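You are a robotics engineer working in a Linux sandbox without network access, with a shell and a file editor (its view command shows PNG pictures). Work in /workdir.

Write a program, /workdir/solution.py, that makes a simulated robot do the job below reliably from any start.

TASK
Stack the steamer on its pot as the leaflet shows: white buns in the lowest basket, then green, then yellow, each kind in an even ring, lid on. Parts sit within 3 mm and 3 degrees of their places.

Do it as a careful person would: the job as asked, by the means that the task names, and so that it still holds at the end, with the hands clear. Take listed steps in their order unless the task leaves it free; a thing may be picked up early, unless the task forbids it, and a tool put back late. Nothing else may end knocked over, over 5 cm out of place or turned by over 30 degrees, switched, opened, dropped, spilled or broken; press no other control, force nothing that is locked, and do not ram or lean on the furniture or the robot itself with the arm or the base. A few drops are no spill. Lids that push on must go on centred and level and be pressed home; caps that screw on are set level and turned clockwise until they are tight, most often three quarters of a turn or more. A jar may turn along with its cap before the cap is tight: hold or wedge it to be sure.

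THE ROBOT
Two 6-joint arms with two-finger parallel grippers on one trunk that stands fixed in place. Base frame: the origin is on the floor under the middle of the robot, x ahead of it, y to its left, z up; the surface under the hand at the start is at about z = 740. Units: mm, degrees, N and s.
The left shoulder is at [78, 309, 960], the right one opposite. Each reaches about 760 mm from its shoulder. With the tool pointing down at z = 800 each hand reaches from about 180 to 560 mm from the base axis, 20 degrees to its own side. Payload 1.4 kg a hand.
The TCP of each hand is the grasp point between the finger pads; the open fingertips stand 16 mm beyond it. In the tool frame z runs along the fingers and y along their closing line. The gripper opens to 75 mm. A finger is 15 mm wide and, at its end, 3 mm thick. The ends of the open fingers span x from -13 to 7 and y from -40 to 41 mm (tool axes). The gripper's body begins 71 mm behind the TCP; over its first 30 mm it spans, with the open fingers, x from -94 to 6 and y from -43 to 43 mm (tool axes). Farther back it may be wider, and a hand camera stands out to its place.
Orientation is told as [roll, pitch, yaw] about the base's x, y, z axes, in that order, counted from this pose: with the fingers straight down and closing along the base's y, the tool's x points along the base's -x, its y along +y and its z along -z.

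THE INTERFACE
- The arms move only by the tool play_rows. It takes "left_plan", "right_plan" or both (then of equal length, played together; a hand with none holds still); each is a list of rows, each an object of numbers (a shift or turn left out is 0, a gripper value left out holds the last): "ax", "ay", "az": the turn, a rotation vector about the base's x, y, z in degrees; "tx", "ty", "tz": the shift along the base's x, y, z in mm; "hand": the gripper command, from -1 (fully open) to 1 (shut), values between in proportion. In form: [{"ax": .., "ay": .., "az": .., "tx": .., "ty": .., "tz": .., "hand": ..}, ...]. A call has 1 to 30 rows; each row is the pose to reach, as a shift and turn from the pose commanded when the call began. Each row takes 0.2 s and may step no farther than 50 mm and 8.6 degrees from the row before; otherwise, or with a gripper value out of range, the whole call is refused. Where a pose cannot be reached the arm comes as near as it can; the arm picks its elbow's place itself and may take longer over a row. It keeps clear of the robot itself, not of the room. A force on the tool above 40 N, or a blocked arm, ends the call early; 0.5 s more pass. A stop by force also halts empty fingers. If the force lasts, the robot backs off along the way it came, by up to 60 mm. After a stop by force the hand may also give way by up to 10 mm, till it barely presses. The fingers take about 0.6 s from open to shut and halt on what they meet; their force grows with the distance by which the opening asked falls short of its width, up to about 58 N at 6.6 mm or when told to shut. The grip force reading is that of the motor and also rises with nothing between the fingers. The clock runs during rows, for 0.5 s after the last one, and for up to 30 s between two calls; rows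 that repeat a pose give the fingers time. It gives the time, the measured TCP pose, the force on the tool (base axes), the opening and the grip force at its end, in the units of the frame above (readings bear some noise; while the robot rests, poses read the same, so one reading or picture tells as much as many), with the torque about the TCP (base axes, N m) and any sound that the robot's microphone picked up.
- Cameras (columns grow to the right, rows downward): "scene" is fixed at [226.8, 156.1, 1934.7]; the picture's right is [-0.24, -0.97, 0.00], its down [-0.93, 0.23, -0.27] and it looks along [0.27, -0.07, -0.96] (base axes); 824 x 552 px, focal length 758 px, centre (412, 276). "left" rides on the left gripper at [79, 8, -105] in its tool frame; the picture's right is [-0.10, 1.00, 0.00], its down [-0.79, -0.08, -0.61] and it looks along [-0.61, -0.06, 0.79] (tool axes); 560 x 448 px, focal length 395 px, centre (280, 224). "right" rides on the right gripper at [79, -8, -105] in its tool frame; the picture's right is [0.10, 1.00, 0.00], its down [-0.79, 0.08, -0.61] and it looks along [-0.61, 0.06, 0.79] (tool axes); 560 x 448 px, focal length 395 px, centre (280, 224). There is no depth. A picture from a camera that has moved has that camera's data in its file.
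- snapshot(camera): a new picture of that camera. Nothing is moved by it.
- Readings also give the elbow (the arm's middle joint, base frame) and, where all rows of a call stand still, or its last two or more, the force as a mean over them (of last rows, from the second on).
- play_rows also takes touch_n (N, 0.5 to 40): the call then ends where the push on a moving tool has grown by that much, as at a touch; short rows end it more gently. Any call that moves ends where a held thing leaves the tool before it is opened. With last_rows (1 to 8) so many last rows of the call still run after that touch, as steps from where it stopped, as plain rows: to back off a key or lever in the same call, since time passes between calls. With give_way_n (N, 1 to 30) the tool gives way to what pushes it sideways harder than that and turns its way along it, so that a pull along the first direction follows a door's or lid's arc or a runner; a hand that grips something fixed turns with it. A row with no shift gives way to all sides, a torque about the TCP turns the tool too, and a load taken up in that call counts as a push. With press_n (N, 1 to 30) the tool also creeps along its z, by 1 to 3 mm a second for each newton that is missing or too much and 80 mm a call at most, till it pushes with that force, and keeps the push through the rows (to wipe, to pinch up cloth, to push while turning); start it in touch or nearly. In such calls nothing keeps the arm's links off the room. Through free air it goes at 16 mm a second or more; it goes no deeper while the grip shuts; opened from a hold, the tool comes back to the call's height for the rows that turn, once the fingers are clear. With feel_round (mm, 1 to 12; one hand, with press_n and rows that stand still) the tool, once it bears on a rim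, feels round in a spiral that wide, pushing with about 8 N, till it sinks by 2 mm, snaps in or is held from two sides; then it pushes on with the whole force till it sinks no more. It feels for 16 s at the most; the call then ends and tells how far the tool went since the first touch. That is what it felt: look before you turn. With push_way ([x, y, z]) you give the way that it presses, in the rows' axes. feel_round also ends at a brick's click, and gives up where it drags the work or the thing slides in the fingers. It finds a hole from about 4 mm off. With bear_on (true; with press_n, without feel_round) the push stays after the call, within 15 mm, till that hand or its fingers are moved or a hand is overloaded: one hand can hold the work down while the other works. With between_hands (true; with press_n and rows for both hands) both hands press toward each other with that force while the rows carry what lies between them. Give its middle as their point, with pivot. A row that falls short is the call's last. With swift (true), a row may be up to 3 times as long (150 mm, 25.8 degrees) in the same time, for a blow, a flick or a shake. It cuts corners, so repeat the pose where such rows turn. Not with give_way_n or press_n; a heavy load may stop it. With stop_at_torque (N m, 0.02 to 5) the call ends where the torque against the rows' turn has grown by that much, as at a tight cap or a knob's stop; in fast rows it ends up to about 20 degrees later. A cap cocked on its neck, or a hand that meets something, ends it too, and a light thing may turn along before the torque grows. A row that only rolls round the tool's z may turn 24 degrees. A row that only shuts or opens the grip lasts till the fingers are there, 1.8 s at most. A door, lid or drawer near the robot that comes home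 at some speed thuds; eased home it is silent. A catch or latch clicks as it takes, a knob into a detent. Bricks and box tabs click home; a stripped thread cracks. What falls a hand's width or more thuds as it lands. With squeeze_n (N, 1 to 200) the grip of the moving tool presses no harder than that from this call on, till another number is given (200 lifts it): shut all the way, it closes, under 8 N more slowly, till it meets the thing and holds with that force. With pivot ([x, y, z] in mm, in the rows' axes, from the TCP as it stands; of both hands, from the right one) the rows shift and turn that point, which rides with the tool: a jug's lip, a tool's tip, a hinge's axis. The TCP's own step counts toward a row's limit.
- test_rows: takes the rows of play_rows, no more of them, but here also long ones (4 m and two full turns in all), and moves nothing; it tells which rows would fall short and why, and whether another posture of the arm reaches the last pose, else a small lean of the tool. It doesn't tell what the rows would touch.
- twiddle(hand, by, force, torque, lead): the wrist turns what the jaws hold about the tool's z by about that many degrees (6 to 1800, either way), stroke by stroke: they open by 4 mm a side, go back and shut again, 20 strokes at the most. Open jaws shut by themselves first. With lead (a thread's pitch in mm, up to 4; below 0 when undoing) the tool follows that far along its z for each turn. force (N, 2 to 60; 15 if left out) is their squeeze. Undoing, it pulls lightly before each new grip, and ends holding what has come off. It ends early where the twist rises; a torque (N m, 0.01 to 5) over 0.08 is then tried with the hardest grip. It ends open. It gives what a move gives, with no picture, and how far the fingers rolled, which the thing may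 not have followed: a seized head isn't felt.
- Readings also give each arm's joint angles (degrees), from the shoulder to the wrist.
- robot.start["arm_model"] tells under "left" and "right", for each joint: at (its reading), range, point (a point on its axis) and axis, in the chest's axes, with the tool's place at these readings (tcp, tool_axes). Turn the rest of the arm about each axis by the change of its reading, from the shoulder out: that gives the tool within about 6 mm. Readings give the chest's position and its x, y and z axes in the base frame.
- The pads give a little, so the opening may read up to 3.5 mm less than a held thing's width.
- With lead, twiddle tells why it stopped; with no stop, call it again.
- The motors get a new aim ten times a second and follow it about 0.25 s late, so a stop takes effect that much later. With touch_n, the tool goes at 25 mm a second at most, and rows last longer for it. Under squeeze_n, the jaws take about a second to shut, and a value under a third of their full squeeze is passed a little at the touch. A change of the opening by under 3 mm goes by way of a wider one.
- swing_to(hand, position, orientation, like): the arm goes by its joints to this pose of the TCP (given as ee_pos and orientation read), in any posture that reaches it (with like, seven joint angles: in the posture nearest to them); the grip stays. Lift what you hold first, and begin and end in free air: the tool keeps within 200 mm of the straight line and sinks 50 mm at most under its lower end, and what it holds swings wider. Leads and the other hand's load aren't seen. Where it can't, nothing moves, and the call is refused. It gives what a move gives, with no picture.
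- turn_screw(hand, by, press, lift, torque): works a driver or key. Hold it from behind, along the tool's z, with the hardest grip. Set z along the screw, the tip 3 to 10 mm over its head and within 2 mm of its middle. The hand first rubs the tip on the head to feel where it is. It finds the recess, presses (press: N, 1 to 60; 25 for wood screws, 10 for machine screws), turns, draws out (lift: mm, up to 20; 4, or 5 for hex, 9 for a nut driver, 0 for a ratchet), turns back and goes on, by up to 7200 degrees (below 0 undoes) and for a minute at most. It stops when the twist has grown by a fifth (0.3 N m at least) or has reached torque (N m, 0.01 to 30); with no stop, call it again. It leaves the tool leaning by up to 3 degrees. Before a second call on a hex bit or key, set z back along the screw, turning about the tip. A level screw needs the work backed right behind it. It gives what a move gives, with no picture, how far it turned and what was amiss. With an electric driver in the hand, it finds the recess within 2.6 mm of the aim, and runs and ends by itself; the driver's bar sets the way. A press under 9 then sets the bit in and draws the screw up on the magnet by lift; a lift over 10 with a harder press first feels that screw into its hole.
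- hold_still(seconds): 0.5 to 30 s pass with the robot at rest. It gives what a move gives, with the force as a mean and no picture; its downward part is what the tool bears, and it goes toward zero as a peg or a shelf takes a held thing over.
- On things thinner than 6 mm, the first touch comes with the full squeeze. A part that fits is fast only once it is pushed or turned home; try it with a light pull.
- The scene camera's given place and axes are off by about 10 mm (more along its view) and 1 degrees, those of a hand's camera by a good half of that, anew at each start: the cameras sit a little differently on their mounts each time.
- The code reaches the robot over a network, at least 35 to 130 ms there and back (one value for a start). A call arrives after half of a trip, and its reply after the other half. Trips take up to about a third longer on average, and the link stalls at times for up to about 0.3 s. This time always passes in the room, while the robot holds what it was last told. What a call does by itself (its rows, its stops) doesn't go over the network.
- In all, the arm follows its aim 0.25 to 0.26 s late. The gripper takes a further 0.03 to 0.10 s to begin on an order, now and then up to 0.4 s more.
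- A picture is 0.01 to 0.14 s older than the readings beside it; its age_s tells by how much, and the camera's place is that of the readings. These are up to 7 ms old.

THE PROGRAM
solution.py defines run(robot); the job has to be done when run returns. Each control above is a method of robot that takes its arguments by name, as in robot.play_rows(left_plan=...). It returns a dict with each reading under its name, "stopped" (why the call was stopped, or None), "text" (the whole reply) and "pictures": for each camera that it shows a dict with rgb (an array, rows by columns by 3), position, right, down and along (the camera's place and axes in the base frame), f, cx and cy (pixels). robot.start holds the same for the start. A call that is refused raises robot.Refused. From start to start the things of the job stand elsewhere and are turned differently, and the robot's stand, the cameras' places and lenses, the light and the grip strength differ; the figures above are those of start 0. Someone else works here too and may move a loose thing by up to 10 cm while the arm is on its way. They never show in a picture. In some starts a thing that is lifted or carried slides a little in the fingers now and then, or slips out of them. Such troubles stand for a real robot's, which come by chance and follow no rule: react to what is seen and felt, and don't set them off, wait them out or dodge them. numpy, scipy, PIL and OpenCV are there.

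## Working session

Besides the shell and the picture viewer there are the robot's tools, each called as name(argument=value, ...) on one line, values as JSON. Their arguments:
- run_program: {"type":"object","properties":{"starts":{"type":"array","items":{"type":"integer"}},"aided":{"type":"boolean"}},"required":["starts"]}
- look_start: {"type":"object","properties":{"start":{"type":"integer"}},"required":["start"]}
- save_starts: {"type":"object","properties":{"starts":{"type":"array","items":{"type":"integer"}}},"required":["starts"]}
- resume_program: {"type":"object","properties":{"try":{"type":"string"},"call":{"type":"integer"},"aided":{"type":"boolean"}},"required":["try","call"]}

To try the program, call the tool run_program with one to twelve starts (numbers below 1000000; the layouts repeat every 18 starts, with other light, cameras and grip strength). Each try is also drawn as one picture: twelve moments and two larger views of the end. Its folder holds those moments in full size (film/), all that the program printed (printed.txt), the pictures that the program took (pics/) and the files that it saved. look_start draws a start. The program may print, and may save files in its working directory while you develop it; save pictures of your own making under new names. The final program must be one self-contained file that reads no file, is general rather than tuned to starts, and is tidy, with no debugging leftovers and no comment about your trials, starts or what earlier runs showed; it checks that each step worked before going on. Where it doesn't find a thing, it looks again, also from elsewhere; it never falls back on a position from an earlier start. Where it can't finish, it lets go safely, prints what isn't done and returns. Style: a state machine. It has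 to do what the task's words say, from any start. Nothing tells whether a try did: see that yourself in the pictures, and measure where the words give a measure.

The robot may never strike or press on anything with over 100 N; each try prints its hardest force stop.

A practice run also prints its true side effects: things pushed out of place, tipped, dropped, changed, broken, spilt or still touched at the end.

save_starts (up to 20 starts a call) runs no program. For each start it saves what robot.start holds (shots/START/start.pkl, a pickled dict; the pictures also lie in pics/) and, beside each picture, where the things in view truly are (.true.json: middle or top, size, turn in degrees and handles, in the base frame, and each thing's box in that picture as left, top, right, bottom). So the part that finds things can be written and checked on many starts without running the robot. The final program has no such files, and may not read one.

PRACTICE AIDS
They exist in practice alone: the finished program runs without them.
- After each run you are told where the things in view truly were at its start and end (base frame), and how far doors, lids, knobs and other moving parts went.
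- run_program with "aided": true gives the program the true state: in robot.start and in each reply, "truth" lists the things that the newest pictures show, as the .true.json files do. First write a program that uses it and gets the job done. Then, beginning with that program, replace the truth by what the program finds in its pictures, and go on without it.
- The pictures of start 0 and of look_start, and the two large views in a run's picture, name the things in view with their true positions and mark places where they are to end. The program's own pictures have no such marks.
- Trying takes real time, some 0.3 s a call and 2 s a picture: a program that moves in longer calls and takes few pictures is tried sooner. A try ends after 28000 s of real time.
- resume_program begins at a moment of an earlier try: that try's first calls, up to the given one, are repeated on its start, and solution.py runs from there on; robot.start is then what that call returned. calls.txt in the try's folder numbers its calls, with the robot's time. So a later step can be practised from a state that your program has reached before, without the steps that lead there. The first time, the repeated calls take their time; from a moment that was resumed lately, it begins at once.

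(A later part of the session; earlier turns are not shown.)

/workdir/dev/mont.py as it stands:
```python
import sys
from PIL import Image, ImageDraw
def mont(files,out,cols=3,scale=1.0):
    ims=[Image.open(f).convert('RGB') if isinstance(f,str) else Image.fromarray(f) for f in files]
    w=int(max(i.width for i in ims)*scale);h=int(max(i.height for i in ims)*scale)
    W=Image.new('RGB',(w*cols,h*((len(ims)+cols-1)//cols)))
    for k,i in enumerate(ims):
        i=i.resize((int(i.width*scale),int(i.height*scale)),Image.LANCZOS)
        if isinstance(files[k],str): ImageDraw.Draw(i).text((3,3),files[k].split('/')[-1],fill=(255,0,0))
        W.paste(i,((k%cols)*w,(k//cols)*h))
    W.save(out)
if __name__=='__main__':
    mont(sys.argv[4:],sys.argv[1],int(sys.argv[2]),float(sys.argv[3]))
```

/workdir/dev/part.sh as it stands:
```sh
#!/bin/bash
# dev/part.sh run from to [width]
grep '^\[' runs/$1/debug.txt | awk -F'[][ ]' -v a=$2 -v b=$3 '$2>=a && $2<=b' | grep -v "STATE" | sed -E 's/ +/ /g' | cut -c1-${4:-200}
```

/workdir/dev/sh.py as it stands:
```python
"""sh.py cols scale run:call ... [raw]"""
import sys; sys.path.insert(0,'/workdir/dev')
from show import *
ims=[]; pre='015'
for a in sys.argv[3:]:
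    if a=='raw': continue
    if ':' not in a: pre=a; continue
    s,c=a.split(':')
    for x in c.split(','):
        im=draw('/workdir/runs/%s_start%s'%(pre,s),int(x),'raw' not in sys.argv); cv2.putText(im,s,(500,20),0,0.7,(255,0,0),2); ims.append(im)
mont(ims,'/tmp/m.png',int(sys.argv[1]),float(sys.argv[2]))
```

```bash
cd /workdir; dev/part.sh 016_start70 640 700 260 | head -70
```

```text
[641 1157 321] look left [ 492. 107. 1029.] (80 -14 -12) jump [ 0.3 -0. 0.1] [ 0. -0.1 0. ] by
[641 1157 321] truth ('b', [511.0, 88.0, 956.0, -91.0], [7.3, -3.5, -0.8], -1.6)
[641 1157 321] CHECK yellow [[-0.6, 1.8, 0.1]]
[641 1157 322] CHOSEN left yellow [ 462.2 -196.2 757. ] tool (-54 48 0) goal [520.1 119.6 925.2] None
[645 1168 322] look left [ 460. -193. 812.] (-54 48 -0) jump [0.2 0.2 0.3] [-0. 0. 0.1] yy
[646 1169 322] slide [ -0.2 -0.3 -23.2] [ 0.4 -0.1 -0.1] err [ 0.1 -0.6 -1.1] lag [ 0. 0.8 -4.8]
[647 1170 322] slide [ -0.3 0.4 -14.1] [ 0.1 0.2 -0.1] err [-0.5 0.5 -1.2] lag [ 0.5 0.3 -3.6]
[648 1171 322] slide [ 0.4 -0.6 -6.8] [-0.2 -0.1 -0.1] err [ 0.2 -0.9 0.7] lag [ 0.3 1.2 -4.3]
[648 1171 322] before grip [ 460.2 -194.1 766.7] (-54 48 -0) w 48.4 0.1 F [5.1, -6.9, -2.2] lag [ 0.3 1.2 -4.3] [ 0.2 -0.9 0.7]
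[649 1171 322] between [ 0.4 -0.7 0.3] 0.82 1.0 True
[650 1173 322] gripped [ 460.2 -193.5 765.1] (-54 48 0) w 30.3 11.5 F [-2.3, 2.9, 1.0] lag [ 0.3 0.6 -2.7] ('held', [462.7, -196.9, 757.0])
[651 1174 322] slide [ 0.4 0.6 40.2] [-0. -0. -0.] err [ -2.4 2.6 -11. ] lag [ 2.9 -1.8 8.3]
[651 1174 322] set-down yaw 93.0 clear 0.7 tool (39 48 0)
[654 1184 323] hold yellow [3.2 0. 8.6] fit [ 3.5 -0.1 8.3] 0.85 0.61
[654 1184 323] look left [514. 116. 985.] (38 48 1) jump [-0.2 -0.4 -0.3] [-0. 0. -0.] bl
[654 1184 323] truth ('b', [511.0, 88.0, 956.0, -91.0], [7.7, -3.3, -0.4], -1.5)
[655 1186 323] slide [ 2.6 0.7 -23.9] [-0.4 -0.2 0. ] err [-0.2 -0.9 -0.9] lag [2.3 1.2 1.6]
[656 1187 323] slide [ 0.2 0.7 -17.6] [ 0.2 -0.1 -0. ] err [-0.2 -1.8 1. ] lag [2.5 3. 0.7]
[657 1188 323] slide [ 0.2 1.7 -9. ] [0.2 0. 0.2] err [0.7 2. 0.3] lag [1.8 1. 0.4]
[658 1189 323] slide [-0.4 -1.4 -0.2] [0.1 0. 0.1] err [0.2 1.3 0.6] lag [ 1.9 0.3 -0.1]
[659 1190 323] slide [-0.1 -0.9 -0.4] [-0.1 0.1 0. ] err [0.6 1.1 1.2] lag [ 1.4 -0.4 -1.1]
[660 1191 323] slide [-0.4 -0.8 -0.8] [-0. 0.1 -0.3] err [ 1.2 -0.1 0.6] lag [ 0.3 -0. -1.4]
[661 1192 323] slide [-0.9 0.1 -0.4] [-0. 0.2 -0. ] err [ 0.6 0.1 -0.9] lag [ 0.1 -0.1 -0.3]
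[662 1193 323] slide [-0.4 -0.1 0.6] [-0. 0.2 -0. ] err [-1.4 0.4 -0.5] lag [ 1.7 -0.5 -0. ]
[663 1194 323] slide [ 1. -0.3 0.4] [-0.1 -0.3 -0. ] err [-0.1 -0.1 0.3] lag [ 1.3 -0.3 -0.5]
[663 1194 323] set down [516.7 116.7 935.1] (39 48 0) w 30.3 11.3 F [-1.6, 1.5, 0.1] lag [ 1.3 -0.3 -0.5] [-0.1 -0.1 0.3] ('held', [519.9, 119.3, 926.9])
[664 1195 323] released [518.1 115.8 935.2] (39 48 -0) w 40.1 0.1 F [1.3, -0.8, 0.2] lag [-0.2 0.6 -0.6] ('held', [521.4, 118.4, 927.0])
[665 1196 323] slide [-1.5 1.1 11.9] [0.1 0.3 0.2] err [-1.9 1.5 -5.5] lag [ 1.8 -0.7 4.9]
[666 1197 323] slide [ 1.9 -0.8 46.5] [-0.3 -0.4 0.1] err [1.5 0.2 7.2] lag [ 0.3 -1.1 -2.2]
[669 1203 324] look left [ 492. 106. 1030.] (80 -15 -12) jump [ 0.7 -0.4 0.3] [-0.1 -0.2 -0. ] byy
[669 1203 324] truth ('b', [510.0, 89.0, 956.0, -91.0], [8.6, -4.3, -0.5], -1.5)
[669 1203 324] CHECK yellow [[-0.9, 2.0, -0.2], [-1.5, 0.3, 0.2]]
[669 1203 324] CHOSEN left yellow [483.3 88.4 925.4] tool (-6 20 0) goal [484.2 86.4 925.5] None
[672 1211 325] look left [481. 90. 987.] (-6 19 0) jump [ 0.5 1.1 -0.2] [0.1 0. 0.1] byy
[672 1211 325] truth ('b', [510.0, 89.0, 956.0, -91.0], [8.4, -4.4, -0.9], -1.6)
[673 1212 325] slide [ -0.9 -1.7 -24.5] [-0.2 -0.7 -0.3] err [0.3 1.7 0.9] lag [-0.8 -1.6 2.4]
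[674 1213 325] slide [ -0.3 -1.9 -17.5] [-0. 0.4 -0.1] err [-0.9 -0.6 3.3] lag [-0. -1. -0.9]
[675 1214 325] slide [ 0.8 0.5 -11.2] [-0. 0.4 -0. ] err [-0.7 -0.8 1.6] lag [ 0.7 -0.3 -2.5]
[676 1215 325] slide [ 0.5 0.5 -1.2] [ 0.1 -0.1 0. ] err [-1.2 -0.4 -0.7] lag [ 1.7 -0. -1.4]
[677 1216 325] slide [0.8 0.3 0.5] [ 0. -0.1 0. ] err [-1.2 -0.4 -0.6] lag [ 2.5 0.3 -1. ]
[678 1216 325] slide [0.8 0.3 0.4] [ 0. -0.1 0. ] err [ 0.4 -0.2 0.4] lag [ 1.7 0.3 -1.5]
[678 1216 325] before grip [480.6 88.4 937.7] (-6 20 -0) w 42.1 0.0 F [-3.3, 1.7, -1.1] lag [ 1.7 0.3 -1.5] [ 0.4 -0.2 0.4]
[679 1218 325] gripped [481. 88.3 937.8] (-6 20 0) w 29.7 12.2 F [-1.3, 0.2, -0.5] lag [ 1.3 0.4 -1.6] ('held', [483.1, 88.1, 925.5])
[680 1220 325] slide [-0.2 0.7 52.8] [0. 0. 0.] err [0.7 0.8 0.5] lag [ 0.7 -0.4 -2.1]
[680 1220 325] set-down yaw 150.0 clear 5.1 tool (-3 20 0)
[682 1221 325] hold yellow [ 2.3 0. 12.3] fit [ 2.5 0. 12. ] 0.8 0.62
[682 1221 326] look left [481. 87. 992.] (-3 20 -0) jump [-0. 0.3 -0.1] [0. 0.1 0. ] b
[682 1221 326] truth ('b', [510.0, 89.0, 956.0, -91.0], [8.3, -4.4, -1.0], -1.6)
[683 1223 326] slide [ 0.2 -0.6 -26.7] [ 0.3 -0.1 0.1] err [-0.5 -0.5 -6.1] lag [0.6 0.6 4.7]
[684 1223 326] slide [ 0.6 0.3 -12.5] [-0.4 -0.8 -0.1] err [-0.1 -0.1 1.6] lag [0.7 0.6 3.1]
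[685 1224 326] slide [ 0.1 -0. -9.5] [-0. 0.2 -0.2] err [-0. 0.1 -0.4] lag [0.7 0.5 3.5]
[685 1224 326] set down [481.3 86.5 938. ] (-3 20 0) w 29.7 13.4 F [1.8, -0.8, 1.0] lag [0.7 0.5 3.5] [-0. 0.1 -0.4] ('held', [483.4, 86.4, 925.7])
[686 1225 326] released [481.4 86.7 938. ] (-3 20 0) w 39.5 0.0 F [0.8, -0.3, 0.5] lag [0.6 0.3 3.5] ('held', [483.5, 86.6, 925.7])
[687 1226 326] slide [-0.1 -0. 12. ] [0. 0. 0.] err [ 0.4 -0.6 1. ] lag [0.2 0.8 2.4]
[688 1228 326] slide [-0.6 1.1 39.8] [0.1 0.3 0. ] err [-0.4 -0. 4.6] lag [ 0.5 0.9 -2.2]
[691 1233 327] surprise yellow [518.5 120.2 926.1] [ 4.9 3.9 -24.7] 45 [-0. 0. 1.]
[691 1233 327] moved yellow [518.5 120.2 926.1] [523.4 124.1 901.5]
[691 1233 327] look left [ 490. 105. 1029.] (80 -15 -12) jump [-0.1 -0.9 0.2] [-0.1 -0. -0.1] byy
[691 1233 327] truth ('b', [510.0, 89.0, 956.0, -91.0], [8.3, -4.3, -0.9], -1.6)
[691 1233 327] CHECK yellow [[-0.4, -0.4, -0.1], [1.1, 2.1, -14.4]]
[691 1233 331] TROUBLE the next part is not found or cannot be gripped 
[692 1240 331] slide [-0.1 0.1 14.9] [ 0. 0. -0.] err [-0.5 0.9 5. ] lag [ 2.6 0.5 -2.6]
[695 1242 334] look left [ 489. 120. 1047.] (80 -22 -12) jump [-0.1 -0.2 0.1] [-0. -0. -0.] by
[695 1242 334] truth ('b', [510.0, 89.0, 956.0, -91.0], [8.3, -4.3, -0.9], -1.6)
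[698 1248 335] look left [442. 150. 995.] (60 -15 -11) jump [ 0.2 0. -0.2] [0. 0. 0.] b
[698 1248 335] truth ('b', [510.0, 89.0, 956.0, -91.0], [8.2, -4.3, -0.9], -1.6)
```

```bash
cd /workdir; python3 dev/sh.py 2 1.0 016 70:669,691,695,698; cat dev/src/c_parts.py
```

```text
# ---------------------------------------------------------------- fingers, handles and slats

def fit_shape(view, shape, start, spread, reaches, polarity=1):
    """Fits numbers that give edge pixels and their normals; returns them with the share of edges found."""
    values, nudges = np.array(start, float), np.eye(len(start)) * 1e-2
    prior = 1 / np.square(spread)
    for reach in reaches:
        pixels, normals = shape(values)
        jacobian = np.stack([((shape(values + nudge)[0] - pixels) * normals).sum(1) for nudge in nudges], 1) / 1e-2
        offsets, quality = colour_edge(view, pixels, normals, reach, polarity)
        step = np.zeros(len(values))
        for scale in np.geomspace(max(reach / 2, 1.0), max(reach / 5, 0.6), 4):
            weight = quality / (1 + ((offsets - jacobian @ step) / scale) ** 2) ** 2 / (2 * scale ** 2)
            step = np.linalg.solve(jacobian.T @ (jacobian * weight[:, None]) + np.diag(prior),
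                                   jacobian.T @ (weight * offsets) - prior * (values - start))
        values = values + step
    return values, float(np.mean(quality * (abs(offsets - jacobian @ step) < 1.3)))


def along(corners, counts):
    """Points spread over the sides of an open polygon, with each side's direction."""
    shares = [np.arange(1, count + 1)[:, None] / (count + 1) for count in counts]
    sides = np.diff(corners, axis=0)
    points = np.vstack([corner + share * side for corner, share, side in zip(corners, shares, sides)])
    return points, np.repeat(unit(sides), counts, axis=0)


def finger_edges(width):
    halves = [along(FINGER_EDGE * [1, side, 1] + [0, side * width / 2, 0], (10, 8, 2, 4, 8)) for side in (1, -1)]
    return np.vstack([halves[0][0], halves[1][0]]), np.vstack([halves[0][1], -halves[1][1]])


def fit_mount(view, width):
    """A camera's true place and axes on its hand, from a view posed in the tool's frame."""
    points, directions = finger_edges(width)

    def shape(values):
        moved = [view.project(p @ turn(values[3:]).T + values[:3]) for p in (points, points + 0.01 * directions)]
        return moved[0], unit(moved[1] - moved[0])[:, ::-1] * [-1, 1]

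    normals, light = shape(np.zeros(6))[1], view.light
    wide, deep = np.arange(-18, 18.1, 0.9), np.arange(-15, 15.1, 2.5)
    shifts = np.stack(np.meshgrid(wide, wide, deep), -1).reshape(-1, 3) @ view.axes.T
    pixels = view.project(points + shifts[:, None])
    contrast = np.tanh(2 * (view.sample(light, pixels + 3 * normals) - view.sample(light, pixels - 3 * normals)))
    start = np.r_[shifts[np.argmax(contrast.sum(1))], 0, 0, 0]
    values, support = fit_shape(view, shape, start, (5, 5, 5, 0.4, 0.4, 0.4), (7, 4, 3, 2, 2))
    return (view.position - values[:3]) @ turn(values[3:]), turn(values[3:]).T @ view.axes, support


def hand_hulls(width):
    """Convex sets of tool points that cover what a hand's camera sees of the hand."""
    waist = [(6, 7.5, -11), (6, 0, -11), (-30, 0, -11)]
    root = [(6, 22, -46), (6, 0, -46), (-45, 0, -29), (-45, 12, -35), (6, 26, -75), (6, 0, -75)]
    fingers = [np.vstack([part, waist]) * [1, side, 1] + [0, side * width / 2, 0]
               for part in (FINGER_EDGE[2:5], root) for side in (1, -1)]
    body = np.array([(x, y, z) for x, z in ((-62, -32), (-62, -85), (6, -85)) for y in (-90, 90)], float)
    return fingers + [body]


def tube_edges(view, points, directions, radius):
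    """Both edges of a tube in the picture, with their outward normals."""
    outward = unit(np.cross(directions, points - view.position))
    points, outward = np.vstack([points, points]), np.vstack([outward, -outward])
    pixels = view.project(points + radius * outward)
    return pixels, unit(view.project(points + (radius + 0.1) * outward) - pixels)


def tube_contrast(view, points, directions, radius):
    """How much darker than its surroundings a tube is just inside both its edges, up to 1."""
    pixels, normals = tube_edges(view, points, directions, radius)
    outside, inside = (view.sample(view.light, pixels + side * normals) for side in (2.0, -2.0))
    return np.tanh((outside - inside) / 0.12).reshape(2, -1).min(0)


def bow(start, reach, half, corner):
    """The middle line of a U-shaped handle that reaches along x, with its directions."""
    bends = np.arange(15, 90, 15.0)
    points = np.vstack([np.linspace([start, half, 0], [reach - corner, half, 0], 6),
                        [reach - corner, half - corner, 0] + corner * heading(90 - bends),
                        np.linspace([reach, half - corner, 0], [reach, 0, 0], 4)[:-1]])
    ways = heading(-np.r_[np.zeros(6), bends, np.full(3, 90.0)])
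    return [np.vstack([v, v * [1, -1, 1]]) for v in (points, ways)]


def pot_yaw(view, fit):
    """Heading of the line through the pot's handles, or None where they do not show."""
    line, directions = (np.vstack([v, v * [-1, -1, 1]]) for v in bow(**POT_HANDLE))

    def placed(yaw):
        points = fit.origin + line @ about(2, yaw).T - POT_HANDLE_DROP * UP
        over_rim = view.on_plane(view.project(points), fit.origin[2]) - fit.origin
        shown = view.sees(points) & (np.linalg.norm(over_rim, axis=1) > POT_RIM[1] + 5)
        return points, directions @ about(2, yaw).T, shown

    def outlined(yaw):
        points, ways, shown = placed(yaw)
        return (tube_contrast(view, points, ways, POT_HANDLE_TUBE) * shown).sum()

    yaw = max(np.arange(0, 180, 1.0), key=outlined)
    shown = placed(yaw)[2]
    if outlined(yaw) < 6.0 or shown.sum() < 20:
        return None

    def shape(values):
        points, ways, _ = placed(values[0])
        return tube_edges(view, points[shown], ways[shown], values[1])

    values, support = fit_shape(view, shape, (yaw, POT_HANDLE_TUBE), (2.0, 0.2), (3, 2, 2))
    return values[0] if support > 0.5 else None


def pattern(view, fit, depth, shows):
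    """Places on a disc that lies some depth under a rim, and the fine detail of their colours.

    shows picks places, given a function that tells how far from the axis their sight lines pass a height.
    """
    steps = np.arange(-56, 56.1, 0.8)
    grid = np.stack(np.broadcast_arrays(steps[None], steps[:, None], -depth), -1)
    level = tilt_to(fit.axis)
    points, eye = fit.origin + grid @ level.T, (view.position - fit.origin) @ level

    def passing(height):
        return np.linalg.norm((grid + (eye - grid) * (height + depth) / (eye[2] + depth))[..., :2], axis=-1)

    shown = view.sees(points) & shows(passing)
    values = view.sample(view.colours, view.project(points)) * shown[..., None]
    smooth, weight = (cv2.GaussianBlur(image.astype(np.float32), (0, 0), 10) for image in (values, shown))
    return grid[shown], (values - smooth / (weight[..., None] + 1e-6))[shown].T


def across_stripes(places, detail):
    """The heading across parallel stripes, and the share of the detail that they make up."""
    def striped(yaw):
        across = places @ heading(yaw) + 60
        low, part = across.astype(int), across % 1
        sums, counts = (np.bincount(low, w * (1 - part), 122) + np.bincount(low + 1, w * part, 122)
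                        for w in (detail, 1.0))
        return (sums ** 2 / (counts + 3)).sum() / (detail ** 2).sum()

    yaw = max(np.arange(0, 180, 3.0), key=striped)
    near = np.arange(-3, 3.1, 0.5)
    yaw += max(near, key=lambda step: striped(yaw + step))
    curve = np.polyfit(near / 2, [striped(yaw + step) for step in near / 2], 2)
    return yaw + float(np.clip(-curve[1] / (2 * min(curve[0], -1e-9)), -1, 1)), curve[2]


def slat_yaw(view, fit):
    """Heading across a basket's slats, or None where they do not show."""
    places, (light, _, _) = pattern(view, fit, BASKET_DEPTH,
                                    lambda passing: (passing(-BASKET_DEPTH) < 52) & (passing(0) < 60))
    if len(places) < 3500:
        return None
    yaw, share = across_stripes(places, np.tanh(light / 0.3))
    return yaw if share > 0.6 else None


def weave_yaw(view, fit):
    """Heading across the lid's handle, from the diagonals of its weave, or None where there is no weave."""
    places, (light, _, yellow) = pattern(view, fit, WEAVE_DEPTH, lambda passing: (passing(-WEAVE_DEPTH) < 56) & (
        np.min([passing(height) for height in (0, 12, 26)], axis=0) > 26))
    if len(places) < 2000 or light.std() > 0.13:
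        return None
    yaw, share = across_stripes(places, yellow)
    wave = abs(np.mean(yellow * np.exp(2j * np.pi * (places @ heading(yaw)) / WEAVE_PERIOD))) / yellow.std()
    return yaw - WEAVE_ANGLE if share > 0.3 and wave > 0.36 else None


YAW_FINDERS = {"pot": pot_yaw, "basket": slat_yaw, "lid": weave_yaw}


def fit_held(view, kind, middle, axis):
    """Fits the rim and the wall's lower edge of a basket or lid that is near the camera and partly out of view."""
    count, (inner, outer) = 120, BASKET_RIM
    # Radius, height, the side that shows (1 toward the camera, -1 away, 0 both) and the edge's polarity.
    rings = np.array([(inner, 0, 0, 1), (outer, -BEVEL, 1, -1), (outer - BEVEL / 2, -BEVEL / 2, -1, 0),
                      (outer, FOOT + BEVEL - MIDDLES[kind], 1, 0)])

    def contour(fit):
        return [np.concatenate(parts) for parts in zip(*(circle(view, fit, *ring[:2], count) for ring in rings))]

    points, (side, polarity) = contour(Fit(middle, axis))[0], np.repeat(rings[:, 2:], count, axis=0).T
    radial = np.cross(np.cross(axis, points - middle), axis)
    facing = (unit(radial) * unit(view.position - points)).sum(1) - 0.05
    used = (facing * side >= 0) & ((points - view.position) @ view.axes[:, 2] > 20)
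    return fit_edges(view, Fit(middle, axis), lambda fit: [part[used] for part in contour(fit)],
                     lambda pixels, normals, reach: colour_edge(view, pixels, normals, reach, polarity[used]),
                     (14, 10, 6, 4, 3, 2.5), (2.0, 0.7 if kind == "basket" else 2.0, 2.0), 2.0)


def find_held(view, kind, middle, axis):
    """The best fit of a held basket or lid, in the tool's frame, where it may have slid or swung in the pads."""
    first = Fit(middle, axis)
    best, chance = fit_held(view, kind, middle, axis), np.random.default_rng(0)
    for attempt in range(360):
        if best.support > np.interp(attempt, (0, 30, 60, 240), (0.9, 0.88, 0.8, 0.72)):
            break
        base, size = [(best, 1.0), (best, 3.0), (first, 3.0 + attempt / 60)][attempt % 3]
        swung = turn(chance.normal(size=3) * size * [1.3 if kind == "lid" else 0.2, 1, 0])
        start = PADS + swung @ (base.origin - PADS) + chance.normal(size=3) * size * [0.9, 0, 0.9]
        best = max(best, fit_held(view, kind, start, swung @ base.axis), key=lambda fit: fit.support)
    return best
```

View /tmp/m.png

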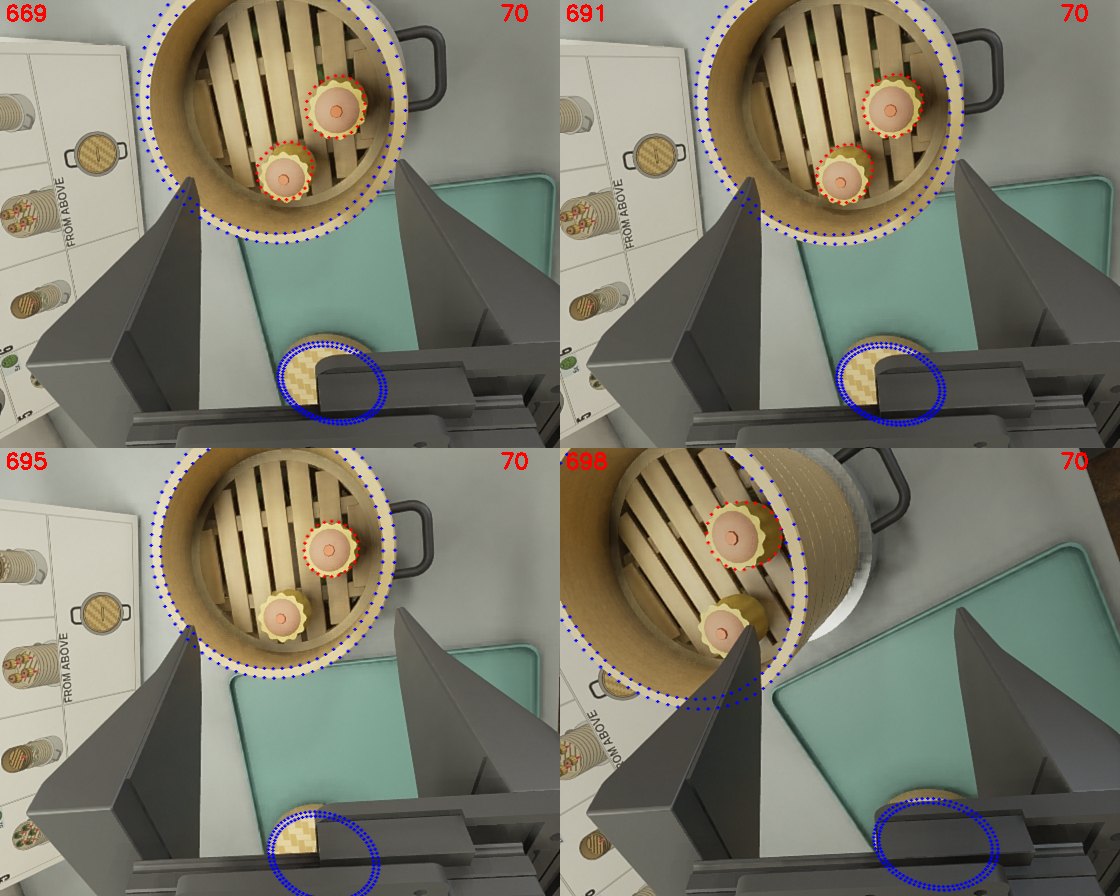

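```bash
cd /workdir; cat dev/src/b_vision.py
```

```text
# ---------------------------------------------------------------- pictures

def log_colours(rgb):
    """Brightness, red over green and green over blue, as logarithms."""
    log = np.log(cv2.GaussianBlur(rgb, (0, 0), 0.9) + 8.0)
    return np.dstack([log[..., 1], log[..., 0] - log[..., 1], log[..., 1] - log[..., 2]])


def table_grey(colours):
    """The commonest light neutral colour, which is the table's."""
    light, red, yellow = colours[::3, ::3].reshape(-1, 3).T
    neutral = (light > 4.45) & (abs(red) < 0.2) & (abs(yellow) < 0.2) & (red - yellow > -0.12)
    if neutral.sum() < 300:
        return np.array([5.0, 0.0, 0.05], np.float32)
    return np.median(np.c_[light, red, yellow][neutral], axis=0)


class View:
    """One picture with the pose of its camera."""

    def __init__(self, picture, grey=None):
        self.rgb = np.asarray(picture["rgb"], np.float32)
        self.f = picture["f"]
        self.centre = np.array([picture["cx"], picture["cy"]]) - 0.5
        self.position = np.array(picture["position"], float)
        axes = np.c_[picture["right"], picture["down"], picture["along"]]
        self.axes = Rotation.from_matrix(axes).as_matrix()
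        colours = log_colours(self.rgb)
        self.grey = table_grey(colours) if grey is None else grey
        self.colours = colours - self.grey
        self.light = np.ascontiguousarray(self.colours[..., 0])
        self.free = np.pad(np.ones(np.subtract(self.light.shape, 6), np.float32), 3)
        self._likeness = {}

    def project(self, points):
        local = (points - self.position) @ self.axes
        return local[..., :2] / np.maximum(local[..., 2:], 1.0) * self.f + self.centre

    def rays(self, pixels):
        flat = (pixels - self.centre) / self.f
        return unit(np.concatenate([flat, np.ones_like(flat[..., :1])], -1) @ self.axes.T)

    def on_plane(self, pixels, z):
        rays = self.rays(pixels)
        return self.position + rays * (z - self.position[2]) / np.minimum(rays[..., 2:], -1e-3)

    @staticmethod
    def sample(image, pixels):
        pixels = np.atleast_2d(pixels).astype(np.float32)
        grid = pixels.reshape(pixels.shape[0], -1, 2)
        values = cv2.remap(image, grid[..., 0], grid[..., 1], cv2.INTER_LINEAR)
        return values.reshape(pixels.shape[:-1] + image.shape[2:])

    def hull(self, points):
        pixels = np.clip(np.rint(self.project(points)), -20000, 20000).astype(np.int32)
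        return cv2.fillConvexPoly(np.zeros_like(self.free), cv2.convexHull(pixels), 1.0)

    def hide(self, *hulls):
        """Leaves out of all fits what the hulls of these sets of points cover."""
        self.free = self.free * (1 - cv2.dilate(np.max([self.hull(points) for points in hulls], 0), np.ones((7, 7))))

    def keep(self, points):
        self.free = self.free * self.hull(points)

    def sees(self, points):
        """Which points fall on a part of the picture that the hand does not hide."""
        return self.sample(self.free, self.project(points)) > 0.99

    def likeness(self, kind):
        """How much each pixel looks like this kind of thing, from 0 to 1."""
        if kind not in self._likeness:
            light, red, yellow = np.moveaxis(self.colours, -1, 0)
            if kind == "green":
                like = np.minimum(ramp(yellow, 0.15, 0.38), ramp(-red, 0.02, 0.14))
            elif kind == "yellow":
                off_bamboo = yellow - 1.9 * red
                dough = ramp(off_bamboo, 0.08, 0.26) * ramp(red, -0.06, 0.0) * ramp(yellow, 0.2, 0.34)
                like = np.maximum(dough, ramp(-off_bamboo, 0.08, 0.18) * ramp(red, 0.14, 0.22))
            elif kind == "filling":
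                like = ramp(1.9 * red - yellow, 0.0, 0.12) * ramp(red, 0.14, 0.22)
            else:
                neutral = ramp(red, -0.16, -0.04) * ramp(-red - yellow, -0.42, -0.24) * ramp(light, -1.0, -0.6)
                like = neutral * (0.3 + 0.7 * ramp(red + yellow + 0.12 * light, -0.04, 0.14))
            self._likeness[kind] = like.astype(np.float32)
        return self._likeness[kind]


STEP = 0.5


def scan_lines(pixels, normals, reach):
    offsets = np.arange(-round(reach / STEP), round(reach / STEP) + 1) * STEP
    return offsets, pixels[:, None] + offsets[None, :, None] * normals[:, None]


def slope(profiles, sigma=1.0):
    """Smoothed derivative of sampled lines, per pixel."""
    x = np.arange(-6, 7) * STEP
    kernel = x * np.exp(-x * x / (2 * sigma * sigma))
    kernel /= (kernel * x).sum()
    return cv2.filter2D(profiles, -1, kernel[None].astype(np.float32), borderType=cv2.BORDER_REPLICATE)


def strongest(offsets, response, reach):
    """Offset and height of the best peak on each line; nearer peaks are preferred."""
    weighted = response * np.exp(-0.5 * (offsets / reach) ** 2) * (abs(offsets) <= reach)
    peak = (response[:, 1:-1] >= response[:, :-2]) & (response[:, 1:-1] >= response[:, 2:])
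    index = np.argmax(weighted[:, 1:-1] * peak, axis=1) + 1
    rows = np.arange(len(response))
    before, at, after = (response[rows, index + k] for k in (-1, 0, 1))
    shift = np.clip(0.5 * (before - after) / np.minimum(before - 2 * at + after, -1e-9), -1, 1)
    found = peak[rows, index - 1] & (abs(offsets[index]) <= reach)
    return offsets[index] + shift * STEP, at * found


def colour_edge(view, pixels, normals, reach, polarity=0):
    """The strongest colour step along each normal; polarity 1 wants it to get brighter."""
    offsets, lines = scan_lines(pixels, normals, reach + 3)
    rgb = view.sample(view.rgb, lines)
    change = slope(rgb, 0.9)
    size = np.linalg.norm(change, axis=2) / (np.linalg.norm(rgb, axis=2).mean(1, keepdims=True) + 40)
    size = size * (np.reshape(polarity, (-1, 1)) * change.sum(2) >= 0)
    found, strength = strongest(offsets, size, reach)
    clear = view.sample(view.free, pixels + found[:, None] * normals) > 0.99
    return found, ramp(strength, 0.004, 0.02) * clear


class Fit:
    """Where a round part stands in a picture, and how well its edges were found."""

    def __init__(self, origin, axis):
        self.origin = np.array(origin, float)
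        self.axis = np.array(axis, float)
        self.information = np.zeros((6, 6))
        self.support = self.closeness = self.seen = 0.0


def fit_edges(view, fit, contour, search, reaches, shift_sd, tilt_sd, roughness=0.0):
    """Moves a fit till its contour lies on the edges that search finds near it, which may be rough by some mm."""
    start, prior = fit.origin.copy(), 1 / np.r_[np.broadcast_to(shift_sd, 3), [np.radians(tilt_sd)] * 3] ** 2
    tilted = np.zeros(3)
    for reach in reaches:
        points, outward = contour(fit)
        pixels = view.project(points)
        local = (points - view.position) @ view.axes
        normals = unit((outward @ view.axes)[:, :2])
        pull = np.c_[normals, -(normals * local[:, :2]).sum(1) / local[:, 2]] * view.f / local[:, 2:]
        pull = pull @ view.axes.T
        jacobian = np.c_[pull, np.cross(points - fit.origin, pull)]
        offsets, quality = search(pixels, normals, reach)
        state = np.r_[fit.origin - start, tilted]
        step = np.zeros(6)
        for scale in np.geomspace(max(reach / 2, 1.0), max(reach / 5, 0.7), 4):
            weight = quality / (1 + ((offsets - jacobian @ step) / scale) ** 2) ** 2
            information = jacobian.T @ (jacobian * weight[:, None]) / (4 * scale ** 2)
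            gradient = jacobian.T @ (weight * offsets) / (4 * scale ** 2) - prior * state
            step = np.linalg.solve(information + np.diag(prior), gradient)
        fit.origin = fit.origin + step[:3]
        fit.axis = turn(np.degrees(step[3:])) @ fit.axis
        tilted += step[3:]
    visible = view.sample(view.free, pixels) > 0.99
    miss = abs(offsets - jacobian @ step) / np.maximum(1.3, roughness * view.f / local[:, 2])
    fit.information, fit.seen = information, visible.mean()
    fit.support = (quality * (miss < 1)).sum() / max(visible.sum(), 1)
    fit.closeness = (quality / (1 + (miss / 0.6) ** 2)).sum() / max(visible.sum(), 1)
    return fit


# ---------------------------------------------------------------- buns

def bun_contour(view, kind, fit, count=56):
    """Points spread evenly over a bun's outline as the camera sees it, with their outward normals."""
    outline = OUTLINES[kind]
    sight = fit.origin - view.position
    distance = np.linalg.norm(sight)
    sight = sight / distance
    across = unit(np.cross(sight, view.axes[:, 1]))
    angles = np.linspace(0, 2 * np.pi, 97)[:, None]
    outward = unit(np.cos(angles) * across + np.sin(angles) * np.cross(sight, across) - sight * 16 / distance)
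    up = outward @ fit.axis
    radial = unit(outward - up[:, None] * fit.axis + 1e-9)
    extent = np.outer((outward * radial).sum(1), outline[:, 0]) + np.outer(up, outline[:, 1])
    radius, height = outline[np.argmax(extent, axis=1)].T
    points = radial * radius[:, None] + np.outer(height - BUN_MIDDLE, fit.axis)
    gone = np.r_[0, np.cumsum(np.linalg.norm(np.diff(np.cross(points, sight), axis=0), axis=1) + 1e-3)]
    marks = np.linspace(0, gone[-1], count, endpoint=False)
    even = np.stack([np.interp(marks, gone, column) for column in np.c_[points, outward].T], 1)
    return fit.origin + even[:, :3], unit(even[:, 3:])


def fit_bun(view, kind, middle, axis=UP, shift_sd=25.0, reaches=None):
    """Fits a bun's outline to where its colour ends."""
    like = view.likeness(kind)

    def search(pixels, normals, reach):
        offsets, lines = scan_lines(pixels, normals, reach + 3)
        found, strength = strongest(offsets, -slope(view.sample(like, lines), 1.4), reach)
        edge = pixels + found[:, None] * normals
        quality = ramp(strength, 0.012, 0.04) * (view.sample(view.free, edge) > 0.99)
        if reach > 3:
            return found, quality
        finer, sharp = colour_edge(view, edge, normals, 1.5)
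        return found + finer * (sharp > 0.5), quality

    size = 17 * view.f / np.linalg.norm(middle - view.position)
    reaches = reaches or (max(0.4 * size, 5), max(0.25 * size, 4), max(0.12 * size, 3.5), 3, 3)
    return fit_edges(view, Fit(middle, axis), lambda fit: bun_contour(view, kind, fit), search,
                     reaches, shift_sd, 0.01, 0.65)


def fit_bun_edges(view, kind, middle, axis, shift_sd, roughness=0.0):
    """Fits a bun's outline to edges of any colour."""
    return fit_edges(view, Fit(middle, axis), lambda fit: bun_contour(view, kind, fit),
                     lambda *line: colour_edge(view, *line), (9, 6, 4, 3), shift_sd, 0.01, roughness)


def track_bun(view, kind, middle, axis):
    """The fit of a bun that is expected at a place. From near by, its known height keeps the fit from straying."""
    distance = np.linalg.norm(middle - view.position)
    fit = fit_bun(view, kind, middle, axis, (20, 20, (distance / 77) ** 2))
    if fit.support < 0.68 and distance < 200:
        fit = max(fit, fit_bun_edges(view, kind, middle, axis, (8, 8, 3), 0.65), key=lambda fit: fit.support)
        fit.information *= 0.1
    return fit


def find_held_bun(view, kind, middle, axis):
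    """The best fit of a held bun, in the tool's frame, where it may have slid in the pads."""
    best = fit_bun_edges(view, kind, middle, axis, (4, 1.5, 4))
    if best.support < 0.7:
        others = [fit_bun_edges(view, kind, middle + far * view.axes[:, 1], axis, (4, 1.5, 4))
                  for far in (-12, -8, -4, 4, 8)]
        best = max([best] + [fit for fit in others if fit.support > best.support + 0.15], key=lambda fit: fit.support)
    return best


def bun_spots(view, kind, z, stride=3):
    """Bun-sized blobs of a kind's colour whose middles would lie at height z, best first."""
    rows, columns = view.free.shape
    pixels = np.stack(np.meshgrid(np.arange(0, columns, stride), np.arange(0, rows, stride)), -1).astype(float)
    points = view.on_plane(pixels, z)
    depth = (points - view.position) @ view.axes[:, 2]
    size = np.clip(17 * view.f / np.maximum(depth, 1), 4, 90)
    sums = cv2.integral(np.dstack([view.likeness(kind) * view.free, view.free]))

    def mean(offset, half):
        low, high = (np.clip(np.rint(pixels + (offset + side * half) * size[..., None] + 0.5).astype(int),
                             0, [columns, rows]) for side in (-1, 1))
        total = (sums[high[..., 1], high[..., 0]] + sums[low[..., 1], low[..., 0]]
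                 - sums[low[..., 1], high[..., 0]] - sums[high[..., 1], low[..., 0]])
        return total[..., 0] / np.maximum(total[..., 1], 1e-3), total[..., 1] / (2 * half * size) ** 2

    inside, shown = mean(np.zeros(2), 0.62)
    around = np.sort([mean(1.45 * way[:2], 0.2)[0] for way in heading(np.arange(0, 360, 30.0))], axis=0)
    score = (inside - 0.5 * around[8] - 0.5 * around.mean(0)) * ramp(shown, 0.4, 0.9)
    score = (score * (inside > 0.45) * (size > 4.5)).astype(np.float32)
    spots = []
    while len(spots) < 10 and score.max() > 0.09:
        at = np.unravel_index(np.argmax(score), score.shape)
        spots.append(points[at])
        score[np.linalg.norm(pixels - pixels[at], axis=-1) < 1.3 * size[at]] = 0
    return spots


def has_colour(view, kind, fit, expected=False):
    """Whether the inside of a fitted outline has the kind's colours; an expected bun may lie in shade."""
    edge = view.project(bun_contour(view, kind, fit, 24)[0])
    middle = edge.mean(0)
    pixels = np.concatenate([middle + share * (edge - middle) for share in (0.25, 0.45, 0.65, 0.8)])
    pixels = pixels[view.sample(view.free, pixels) > 0.99]
    if len(pixels) < 20:
        return False
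    light, red, yellow = view.sample(view.colours, pixels).T
    like = view.sample(view.likeness(kind), pixels)
    if expected:
        return like.mean() > (0.52 if kind == "white" else 0.65)
    if kind == "white":
        return np.median(like) > 0.55 and np.percentile(light, 80) > -0.1
    if kind == "yellow":
        return like.mean() > 0.55 and (yellow - 1.9 * red > 0.15).mean() > 0.1
    return like.mean() > 0.7


def tipped_axes(kind, count):
    """The axes of a bun that has tipped over toward each of so many headings."""
    return [np.sin(tilt) * way + np.cos(tilt) * UP for tilt in np.radians(TIPPED_TILTS[kind])
            for way in heading(np.arange(count) * 360.0 / count)]


def height_of_middle(kind, axis):
    """How far the middle of a part with this axis lies over its lowest point."""
    if kind not in OUTLINES:
        return MIDDLES[kind]
    return (OUTLINES[kind] - [0, BUN_MIDDLE]).dot([np.hypot(*axis[:2]), -axis[2]]).max()


def find_buns(view, kind, z, wanted, expected, lost=False, slack=0.2, least_seen=0.55):
    """Fits of all buns of a kind on a surface at height z: the expected ones and others, which may be lost ones."""
    def plausible(fit, spot, expected):
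        nearness = np.linalg.norm(fit.origin - view.position) / np.linalg.norm(spot - view.position)
        return (fit.seen > least_seen and fit.support > 0.55 and abs(nearness - 1) < slack
                and has_colour(view, kind, fit, expected))

    tracked = [(track_bun(view, kind, bun.middle, bun.axis), bun.middle) for bun in expected
               if wanted(bun.middle) and view.sees(bun.middle[None]).all()]
    fits = [fit for fit, spot in tracked if plausible(fit, spot, np.linalg.norm(fit.origin - spot) < 10)]
    for spot in filter(wanted, bun_spots(view, kind, z + BUN_MIDDLE)):
        if any(np.linalg.norm((spot - other.origin)[:2]) < (14 if other.support > 0.7 else 5) for other in fits):
            continue
        fit = fit_bun(view, kind, spot)
        if fit.support < 0.55 and fit.seen > least_seen:
            start = view.on_plane(view.project(fit.origin), spot[2])
            fit = fit_bun(view, kind, start)
            if lost and 0.2 < fit.support < 0.55 and has_colour(view, kind, fit):
                others = [fit_bun(view, kind, start, other) for other in tipped_axes(kind, 8)]
                fit = max([fit] + [other for other in others if other.support > 0.65], key=lambda fit: fit.support)
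        if plausible(fit, spot, False):
            fit.support -= 0.1
            fits.append(fit)
    fits.sort(key=lambda fit: -fit.support)
    return [fit for index, fit in enumerate(fits)
            if all(np.linalg.norm(fit.origin - other.origin) > 20 for other in fits[:index])]


def filling_misfit(view, fit):
    """The share of a dumpling's picture in which its filling is not as the fit has it."""
    whole = view.hull(bun_contour(view, "yellow", fit)[0]) * view.free
    facing = fit.axis @ (view.position - fit.origin) > BUN_MIDDLE
    disc = facing * view.hull(circle(view, fit, FILLING_RADIUS, BUN_MIDDLE)[0])
    return (abs(view.likeness("filling") - disc) * whole).sum() / max(whole.sum(), 1)


def bun_axis(views, kind, middle, z):
    """The axis with which a bun on a surface at height z fits some views best, an upright one being favoured."""
    def centre(view):
        spots = [middle] + [spot for spot in bun_spots(view, kind, middle[2]) if np.linalg.norm(spot - middle) < 25]
        return view.project(max((fit_bun(view, kind, spot) for spot in spots), key=lambda fit: fit.support).origin)

    def agreement(axis):
        fits = [fit_bun(view, kind, view.on_plane(pixel, z + height_of_middle(kind, axis)), axis, (4, 4, 1.5),
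                        (7, 5, 3, 3)) for view, pixel in zip(views, centres)]
        return np.mean([fit.closeness - (filling_misfit(view, fit) if kind == "yellow" else 0)
                        for view, fit in zip(views, fits)])

    centres = [centre(view) for view in views]
    tipped = max(tipped_axes(kind, 24), key=agreement)
    dbg('  axis', kind, 'upright', round(agreement(UP), 2), 'tipped', round(agreement(tipped), 2), tipped.round(2))  #DBG
    return tipped if agreement(tipped) > agreement(UP) + 0.06 else UP


# ---------------------------------------------------------------- rims

def circle(view, fit, radius, height=0.0, count=72):
    """Points on a circle about a fit's axis, with the normals of its picture."""
    first = unit(np.cross(fit.axis, [0.3, 1.0, 0.0]))
    angles = np.linspace(0, 2 * np.pi, count, endpoint=False)[:, None]
    radial = np.cos(angles) * first + np.sin(angles) * np.cross(fit.axis, first)
    points = fit.origin + radius * radial + height * fit.axis
    outward = unit(np.cross(np.cross(fit.axis, radial), points - view.position))
    return points, outward * np.sign(((points - fit.origin - height * fit.axis) * outward).sum(1, keepdims=True))


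def fit_rim(view, radii, middle, axis=UP, reach=10.0, shift_sd=20.0, tilt_sd=4.0):
    """Fits a flat light ring: roughly by both its edges at once, then by each of them."""
    fit = Fit(middle, axis)

    def band(pixels, normals, reach):
        width = ((view.project(circle(view, fit, radii[1])[0]) - pixels) * normals).sum(1)
        offsets, lines = scan_lines(pixels, normals, reach + 3)
        beyond = lines + (width[:, None] * normals)[:, None]
        rise = np.tanh(slope(view.sample(view.light, lines), 1.2) / 0.06)
        fall = np.tanh(np.linalg.norm(slope(view.sample(view.colours, beyond), 1.2), axis=2) / 0.06)
        found, strength = strongest(offsets, (rise + 0.6 * fall) * view.sample(view.free, lines), reach)
        return found, ramp(strength, 0.4, 1.1)

    fit_edges(view, fit, lambda fit: circle(view, fit, radii[0]), band,
              (reach, reach, max(reach / 2, 4), 4), shift_sd, tilt_sd)
    return fit_rim_edges(view, radii, fit, (2.5, 2, 2), shift_sd, tilt_sd)


def fit_rim_edges(view, radii, fit, reaches, shift_sd, tilt_sd):
    def both(fit):
        return [np.concatenate(pair) for pair in zip(*(circle(view, fit, radius) for radius in radii))]

    def edges(pixels, normals, reach):
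        return colour_edge(view, pixels, normals, reach, np.arange(len(pixels)) < len(pixels) // 2)

    return fit_edges(view, fit, both, edges, reaches, shift_sd, tilt_sd)


def rim_spots(view, radii, z, around, span, cell=2.5):
    """Yields the places within span of a point where such a ring may lie at height z, best first."""
    steps = np.arange(-span - 95, span + 95, cell)
    points = np.stack(np.broadcast_arrays(around[0] + steps[None], around[1] + steps[:, None], z), -1)
    pixels = view.project(points)
    light = cv2.GaussianBlur(view.sample(view.light, pixels), (0, 0), 0.7)
    free = cv2.erode(view.sample(view.free, pixels), np.ones((5, 5)))
    slopes = np.stack(np.gradient(light)[::-1])
    slopes *= free / (np.hypot(*slopes) + 0.04)
    grid = np.stack(np.meshgrid(*[np.arange(-38, 39) * cell] * 2))
    radius = np.hypot(*grid) + 1e-6
    score = np.zeros_like(light)
    for scale in (0.9, 0.95, 1.0, 1.05, 1.1):
        ring = sum(sign * np.exp(-0.5 * ((radius - r * scale) / 2.0) ** 2) for sign, r in zip((1, -0.7), radii))
        kernel = (grid / radius * ring / abs(ring).sum()).astype(np.float32)
        score = np.maximum(score, sum(cv2.filter2D(slopes[k], -1, kernel[k], borderType=cv2.BORDER_CONSTANT)
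                                      for k in (0, 1)))
    score[np.linalg.norm(points[..., :2] - around[:2], axis=-1) > span] = 0
    while score.max() > 0.06:
        at = np.unravel_index(np.argmax(score), score.shape)
        yield points[at]
        score[np.linalg.norm(points - points[at], axis=-1) < 14] = 0
```

```bash
cd /workdir; cat dev/show.py; cat dev/lib.py; cat dev/t64.py
```

```text
"""python3 dev/show.py run cols scale call call ... : pictures with the believed things drawn"""
import sys; sys.path.insert(0,'/workdir/dev')
from lib import *
from mont import mont
import cv2
G=load(); globals().update({k:v for k,v in G.items() if k[0]!='_'})
def files(folder):
    calls=unpickle(folder+'/calls.pkl')
    fs=sorted((f for f in glob.glob(folder+'/pics/*.png') if not os.path.basename(f).startswith('000')),key=lambda f:int(os.path.basename(f).split('_')[0]))
    return dict(zip([i for i,c in enumerate(calls) if c[0]=='snapshot'],fs))
def getview(folder,call,mask=True):
    F=files(folder); V={v['call']:v for v in unpickle(folder+'/views.pkl')}[call]
    v=View(pic(F[call]),V['grey']); v.position,v.axes=V['position'],V['axes']
    if mask: v.hide(*[V['pose'][0]+h@V['pose'][1].T for h in hand_hulls(V['width'])])
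    return v,V
def dots(im,px,col,r=1):
    for p in px:
        if abs(p).max()<5000: cv2.circle(im,(int(p[0]*16),int(p[1]*16)),r*16,col,-1,cv2.LINE_AA,4)
def draw(folder,call,marks=True):
    v,V=getview(folder,call); im=v.rgb.astype(np.uint8).copy()
    T=list(V['things'])
    if V['hold']: T.append((V['hold']['kind'],V['pose'][0]+V['pose'][1]@V['hold']['middle'],0,V['pose'][1]@V['hold']['axes'][:,2],False))
    for k,m,y,a,st in T if marks else []:
        f=Fit(m,a)
        if (m-v.position)@v.axes[:,2]<20: continue
        if k in OUTLINES: dots(im,v.project(bun_contour(v,k,f,24)[0]),(255,0,0))
        else:
            for r in RIMS.get(k,(70,)):
                P=circle(v,f,r)[0]; dots(im,v.project(P[(P-v.position)@v.axes[:,2]>5]),(0,0,255))
    cv2.putText(im,str(call),(5,20),0,0.7,(255,0,0),2)
    return im
if __name__=='__main__':
    a=[x for x in sys.argv[4:] if x!='raw']
    mont([draw(sys.argv[1],int(c),'raw' not in sys.argv) for c in a],'/tmp/m.png',int(sys.argv[2]),float(sys.argv[3]))
import sys,glob,json,pickle,numpy as np,os
from PIL import Image
def load(upto='y'):
    src=''.join(open(f).read() for f in sorted(glob.glob('/workdir/dev/src/[a-%s]_*.py'%upto)))
    src=''.join(l for l in src.splitlines(True) if '#DBG' not in l)
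    g={}; exec(compile(src,'sol','exec'),g); return g
def pic(path):
    j=json.load(open(path[:-4]+'.json')); j['rgb']=np.array(Image.open(path).convert('RGB')); return j
def unpickle(p):
    out=[];f=open(p,'rb')
    while True:
        try: out.append(pickle.load(f))
        except EOFError: return out
def sub(name,a,b,n=1):
    p='/workdir/dev/src/'+name; s=open(p).read(); assert s.count(a)>=1,(name,a); assert n==0 or s.count(a)==1,('many',name,a); open(p,'w').write(s.replace(a,b))
from show import *
np.set_printoptions(precision=1,suppress=True,linewidth=200)
line,directions=(np.vstack([v,v*[-1,-1,1]]) for v in bow(**POT_HANDLE))
def measure(view,fit,height,pot,yaw,axis):
    level=tilt_to(axis); eye=(view.position-fit.origin)@level
    def placed(v):
        R=about(2,v[2]); return line@R.T+[v[0],v[1],-height-POT_HANDLE_DROP],directions@R.T
    start=np.r_[pot,yaw]; P=placed(start)[0]
    sh=np.linspace(0,1,12)[:,None]; zs=-height*sh
    rad=np.linalg.norm((P+(eye-P)*((zs-P[:,2])/(eye[2]-P[:,2]))[...,None])[...,:2],axis=-1)
    shown=(rad>np.where(sh==1,88,78)).all(0)&view.sees(fit.origin+P@level.T)
    n=shown.reshape(2,-1).sum(1)
    if n.sum()<12: return None
    def shape(v):
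        P,W=placed(v); return tube_edges(view,fit.origin+P[shown]@level.T,W[shown]@level.T,v[3])
    vals,sup=fit_shape(view,shape,np.r_[start,POT_HANDLE_TUBE],(3,3,2,0.2),(5,3,2,2))
    return vals,sup,n
if __name__=='__main__':
  rows=[]
  for run in sys.argv[1:]:
    folder='/workdir/runs/'+run; F=files(folder); pot=None; lv={}
    VV=unpickle(folder+'/views.pkl'); last={}
    for V in VV:
        for t in V['truth'] or []:
            if t['name']=='steamer pot': pot=t
        tops=[t for t in V['things'] if t[4] and t[0]=='basket']
        if not tops or pot is None: continue
        k,m,y,a,_=tops[0]; level=round((m[2]-815)/47)
        T=[t for t in V['truth'] or [] if t['name']=='bamboo basket' and abs(t['centre'][2]-788-47*level)<2 and np.hypot(*(np.array(t['centre'][:2])-m[:2]))<30]
        if T: last[level]=T[0]
        if V['hold'] or level not in last or np.linalg.norm(V['position']-m)>420: continue
        v=View(pic(F[V['call']]),V['grey']); v.position,v.axes=V['position'],V['axes']; v.hide(*[V['pose'][0]+h@V['pose'][1].T for h in hand_hulls(V['width'])])
        if v.sees(m+rim_points(70,0)).mean()<0.55: continue
        fit=World._rim(v,k,m,a,0.5)
        if fit is None: continue
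        d=np.array(pot['centre'][:2])-last[level]['centre'][:2]
        out=[measure(v,fit,47*level,(0,0),wrap(y,180),ax) for ax in (UP,fit.axis)]
        if None in out: continue
        e=v.position-m
        print(run[-2:],V['call'],level,'d %.0f slant %.0f dir %.0f'%(np.linalg.norm(e),np.degrees(np.arccos(unit(e)[2])),bearing(e)),out[0][2],'true',d,'UP',out[0][0][:2],'rim',out[1][0][:2],'yaw %.1f (%d)'%(out[1][0][2]-wrap(y,180),wrap(pot['yaw']-last[level]['yaw'],180)),'sup %.2f seen %.2f'%(out[1][1],fit.seen),flush=True)
```

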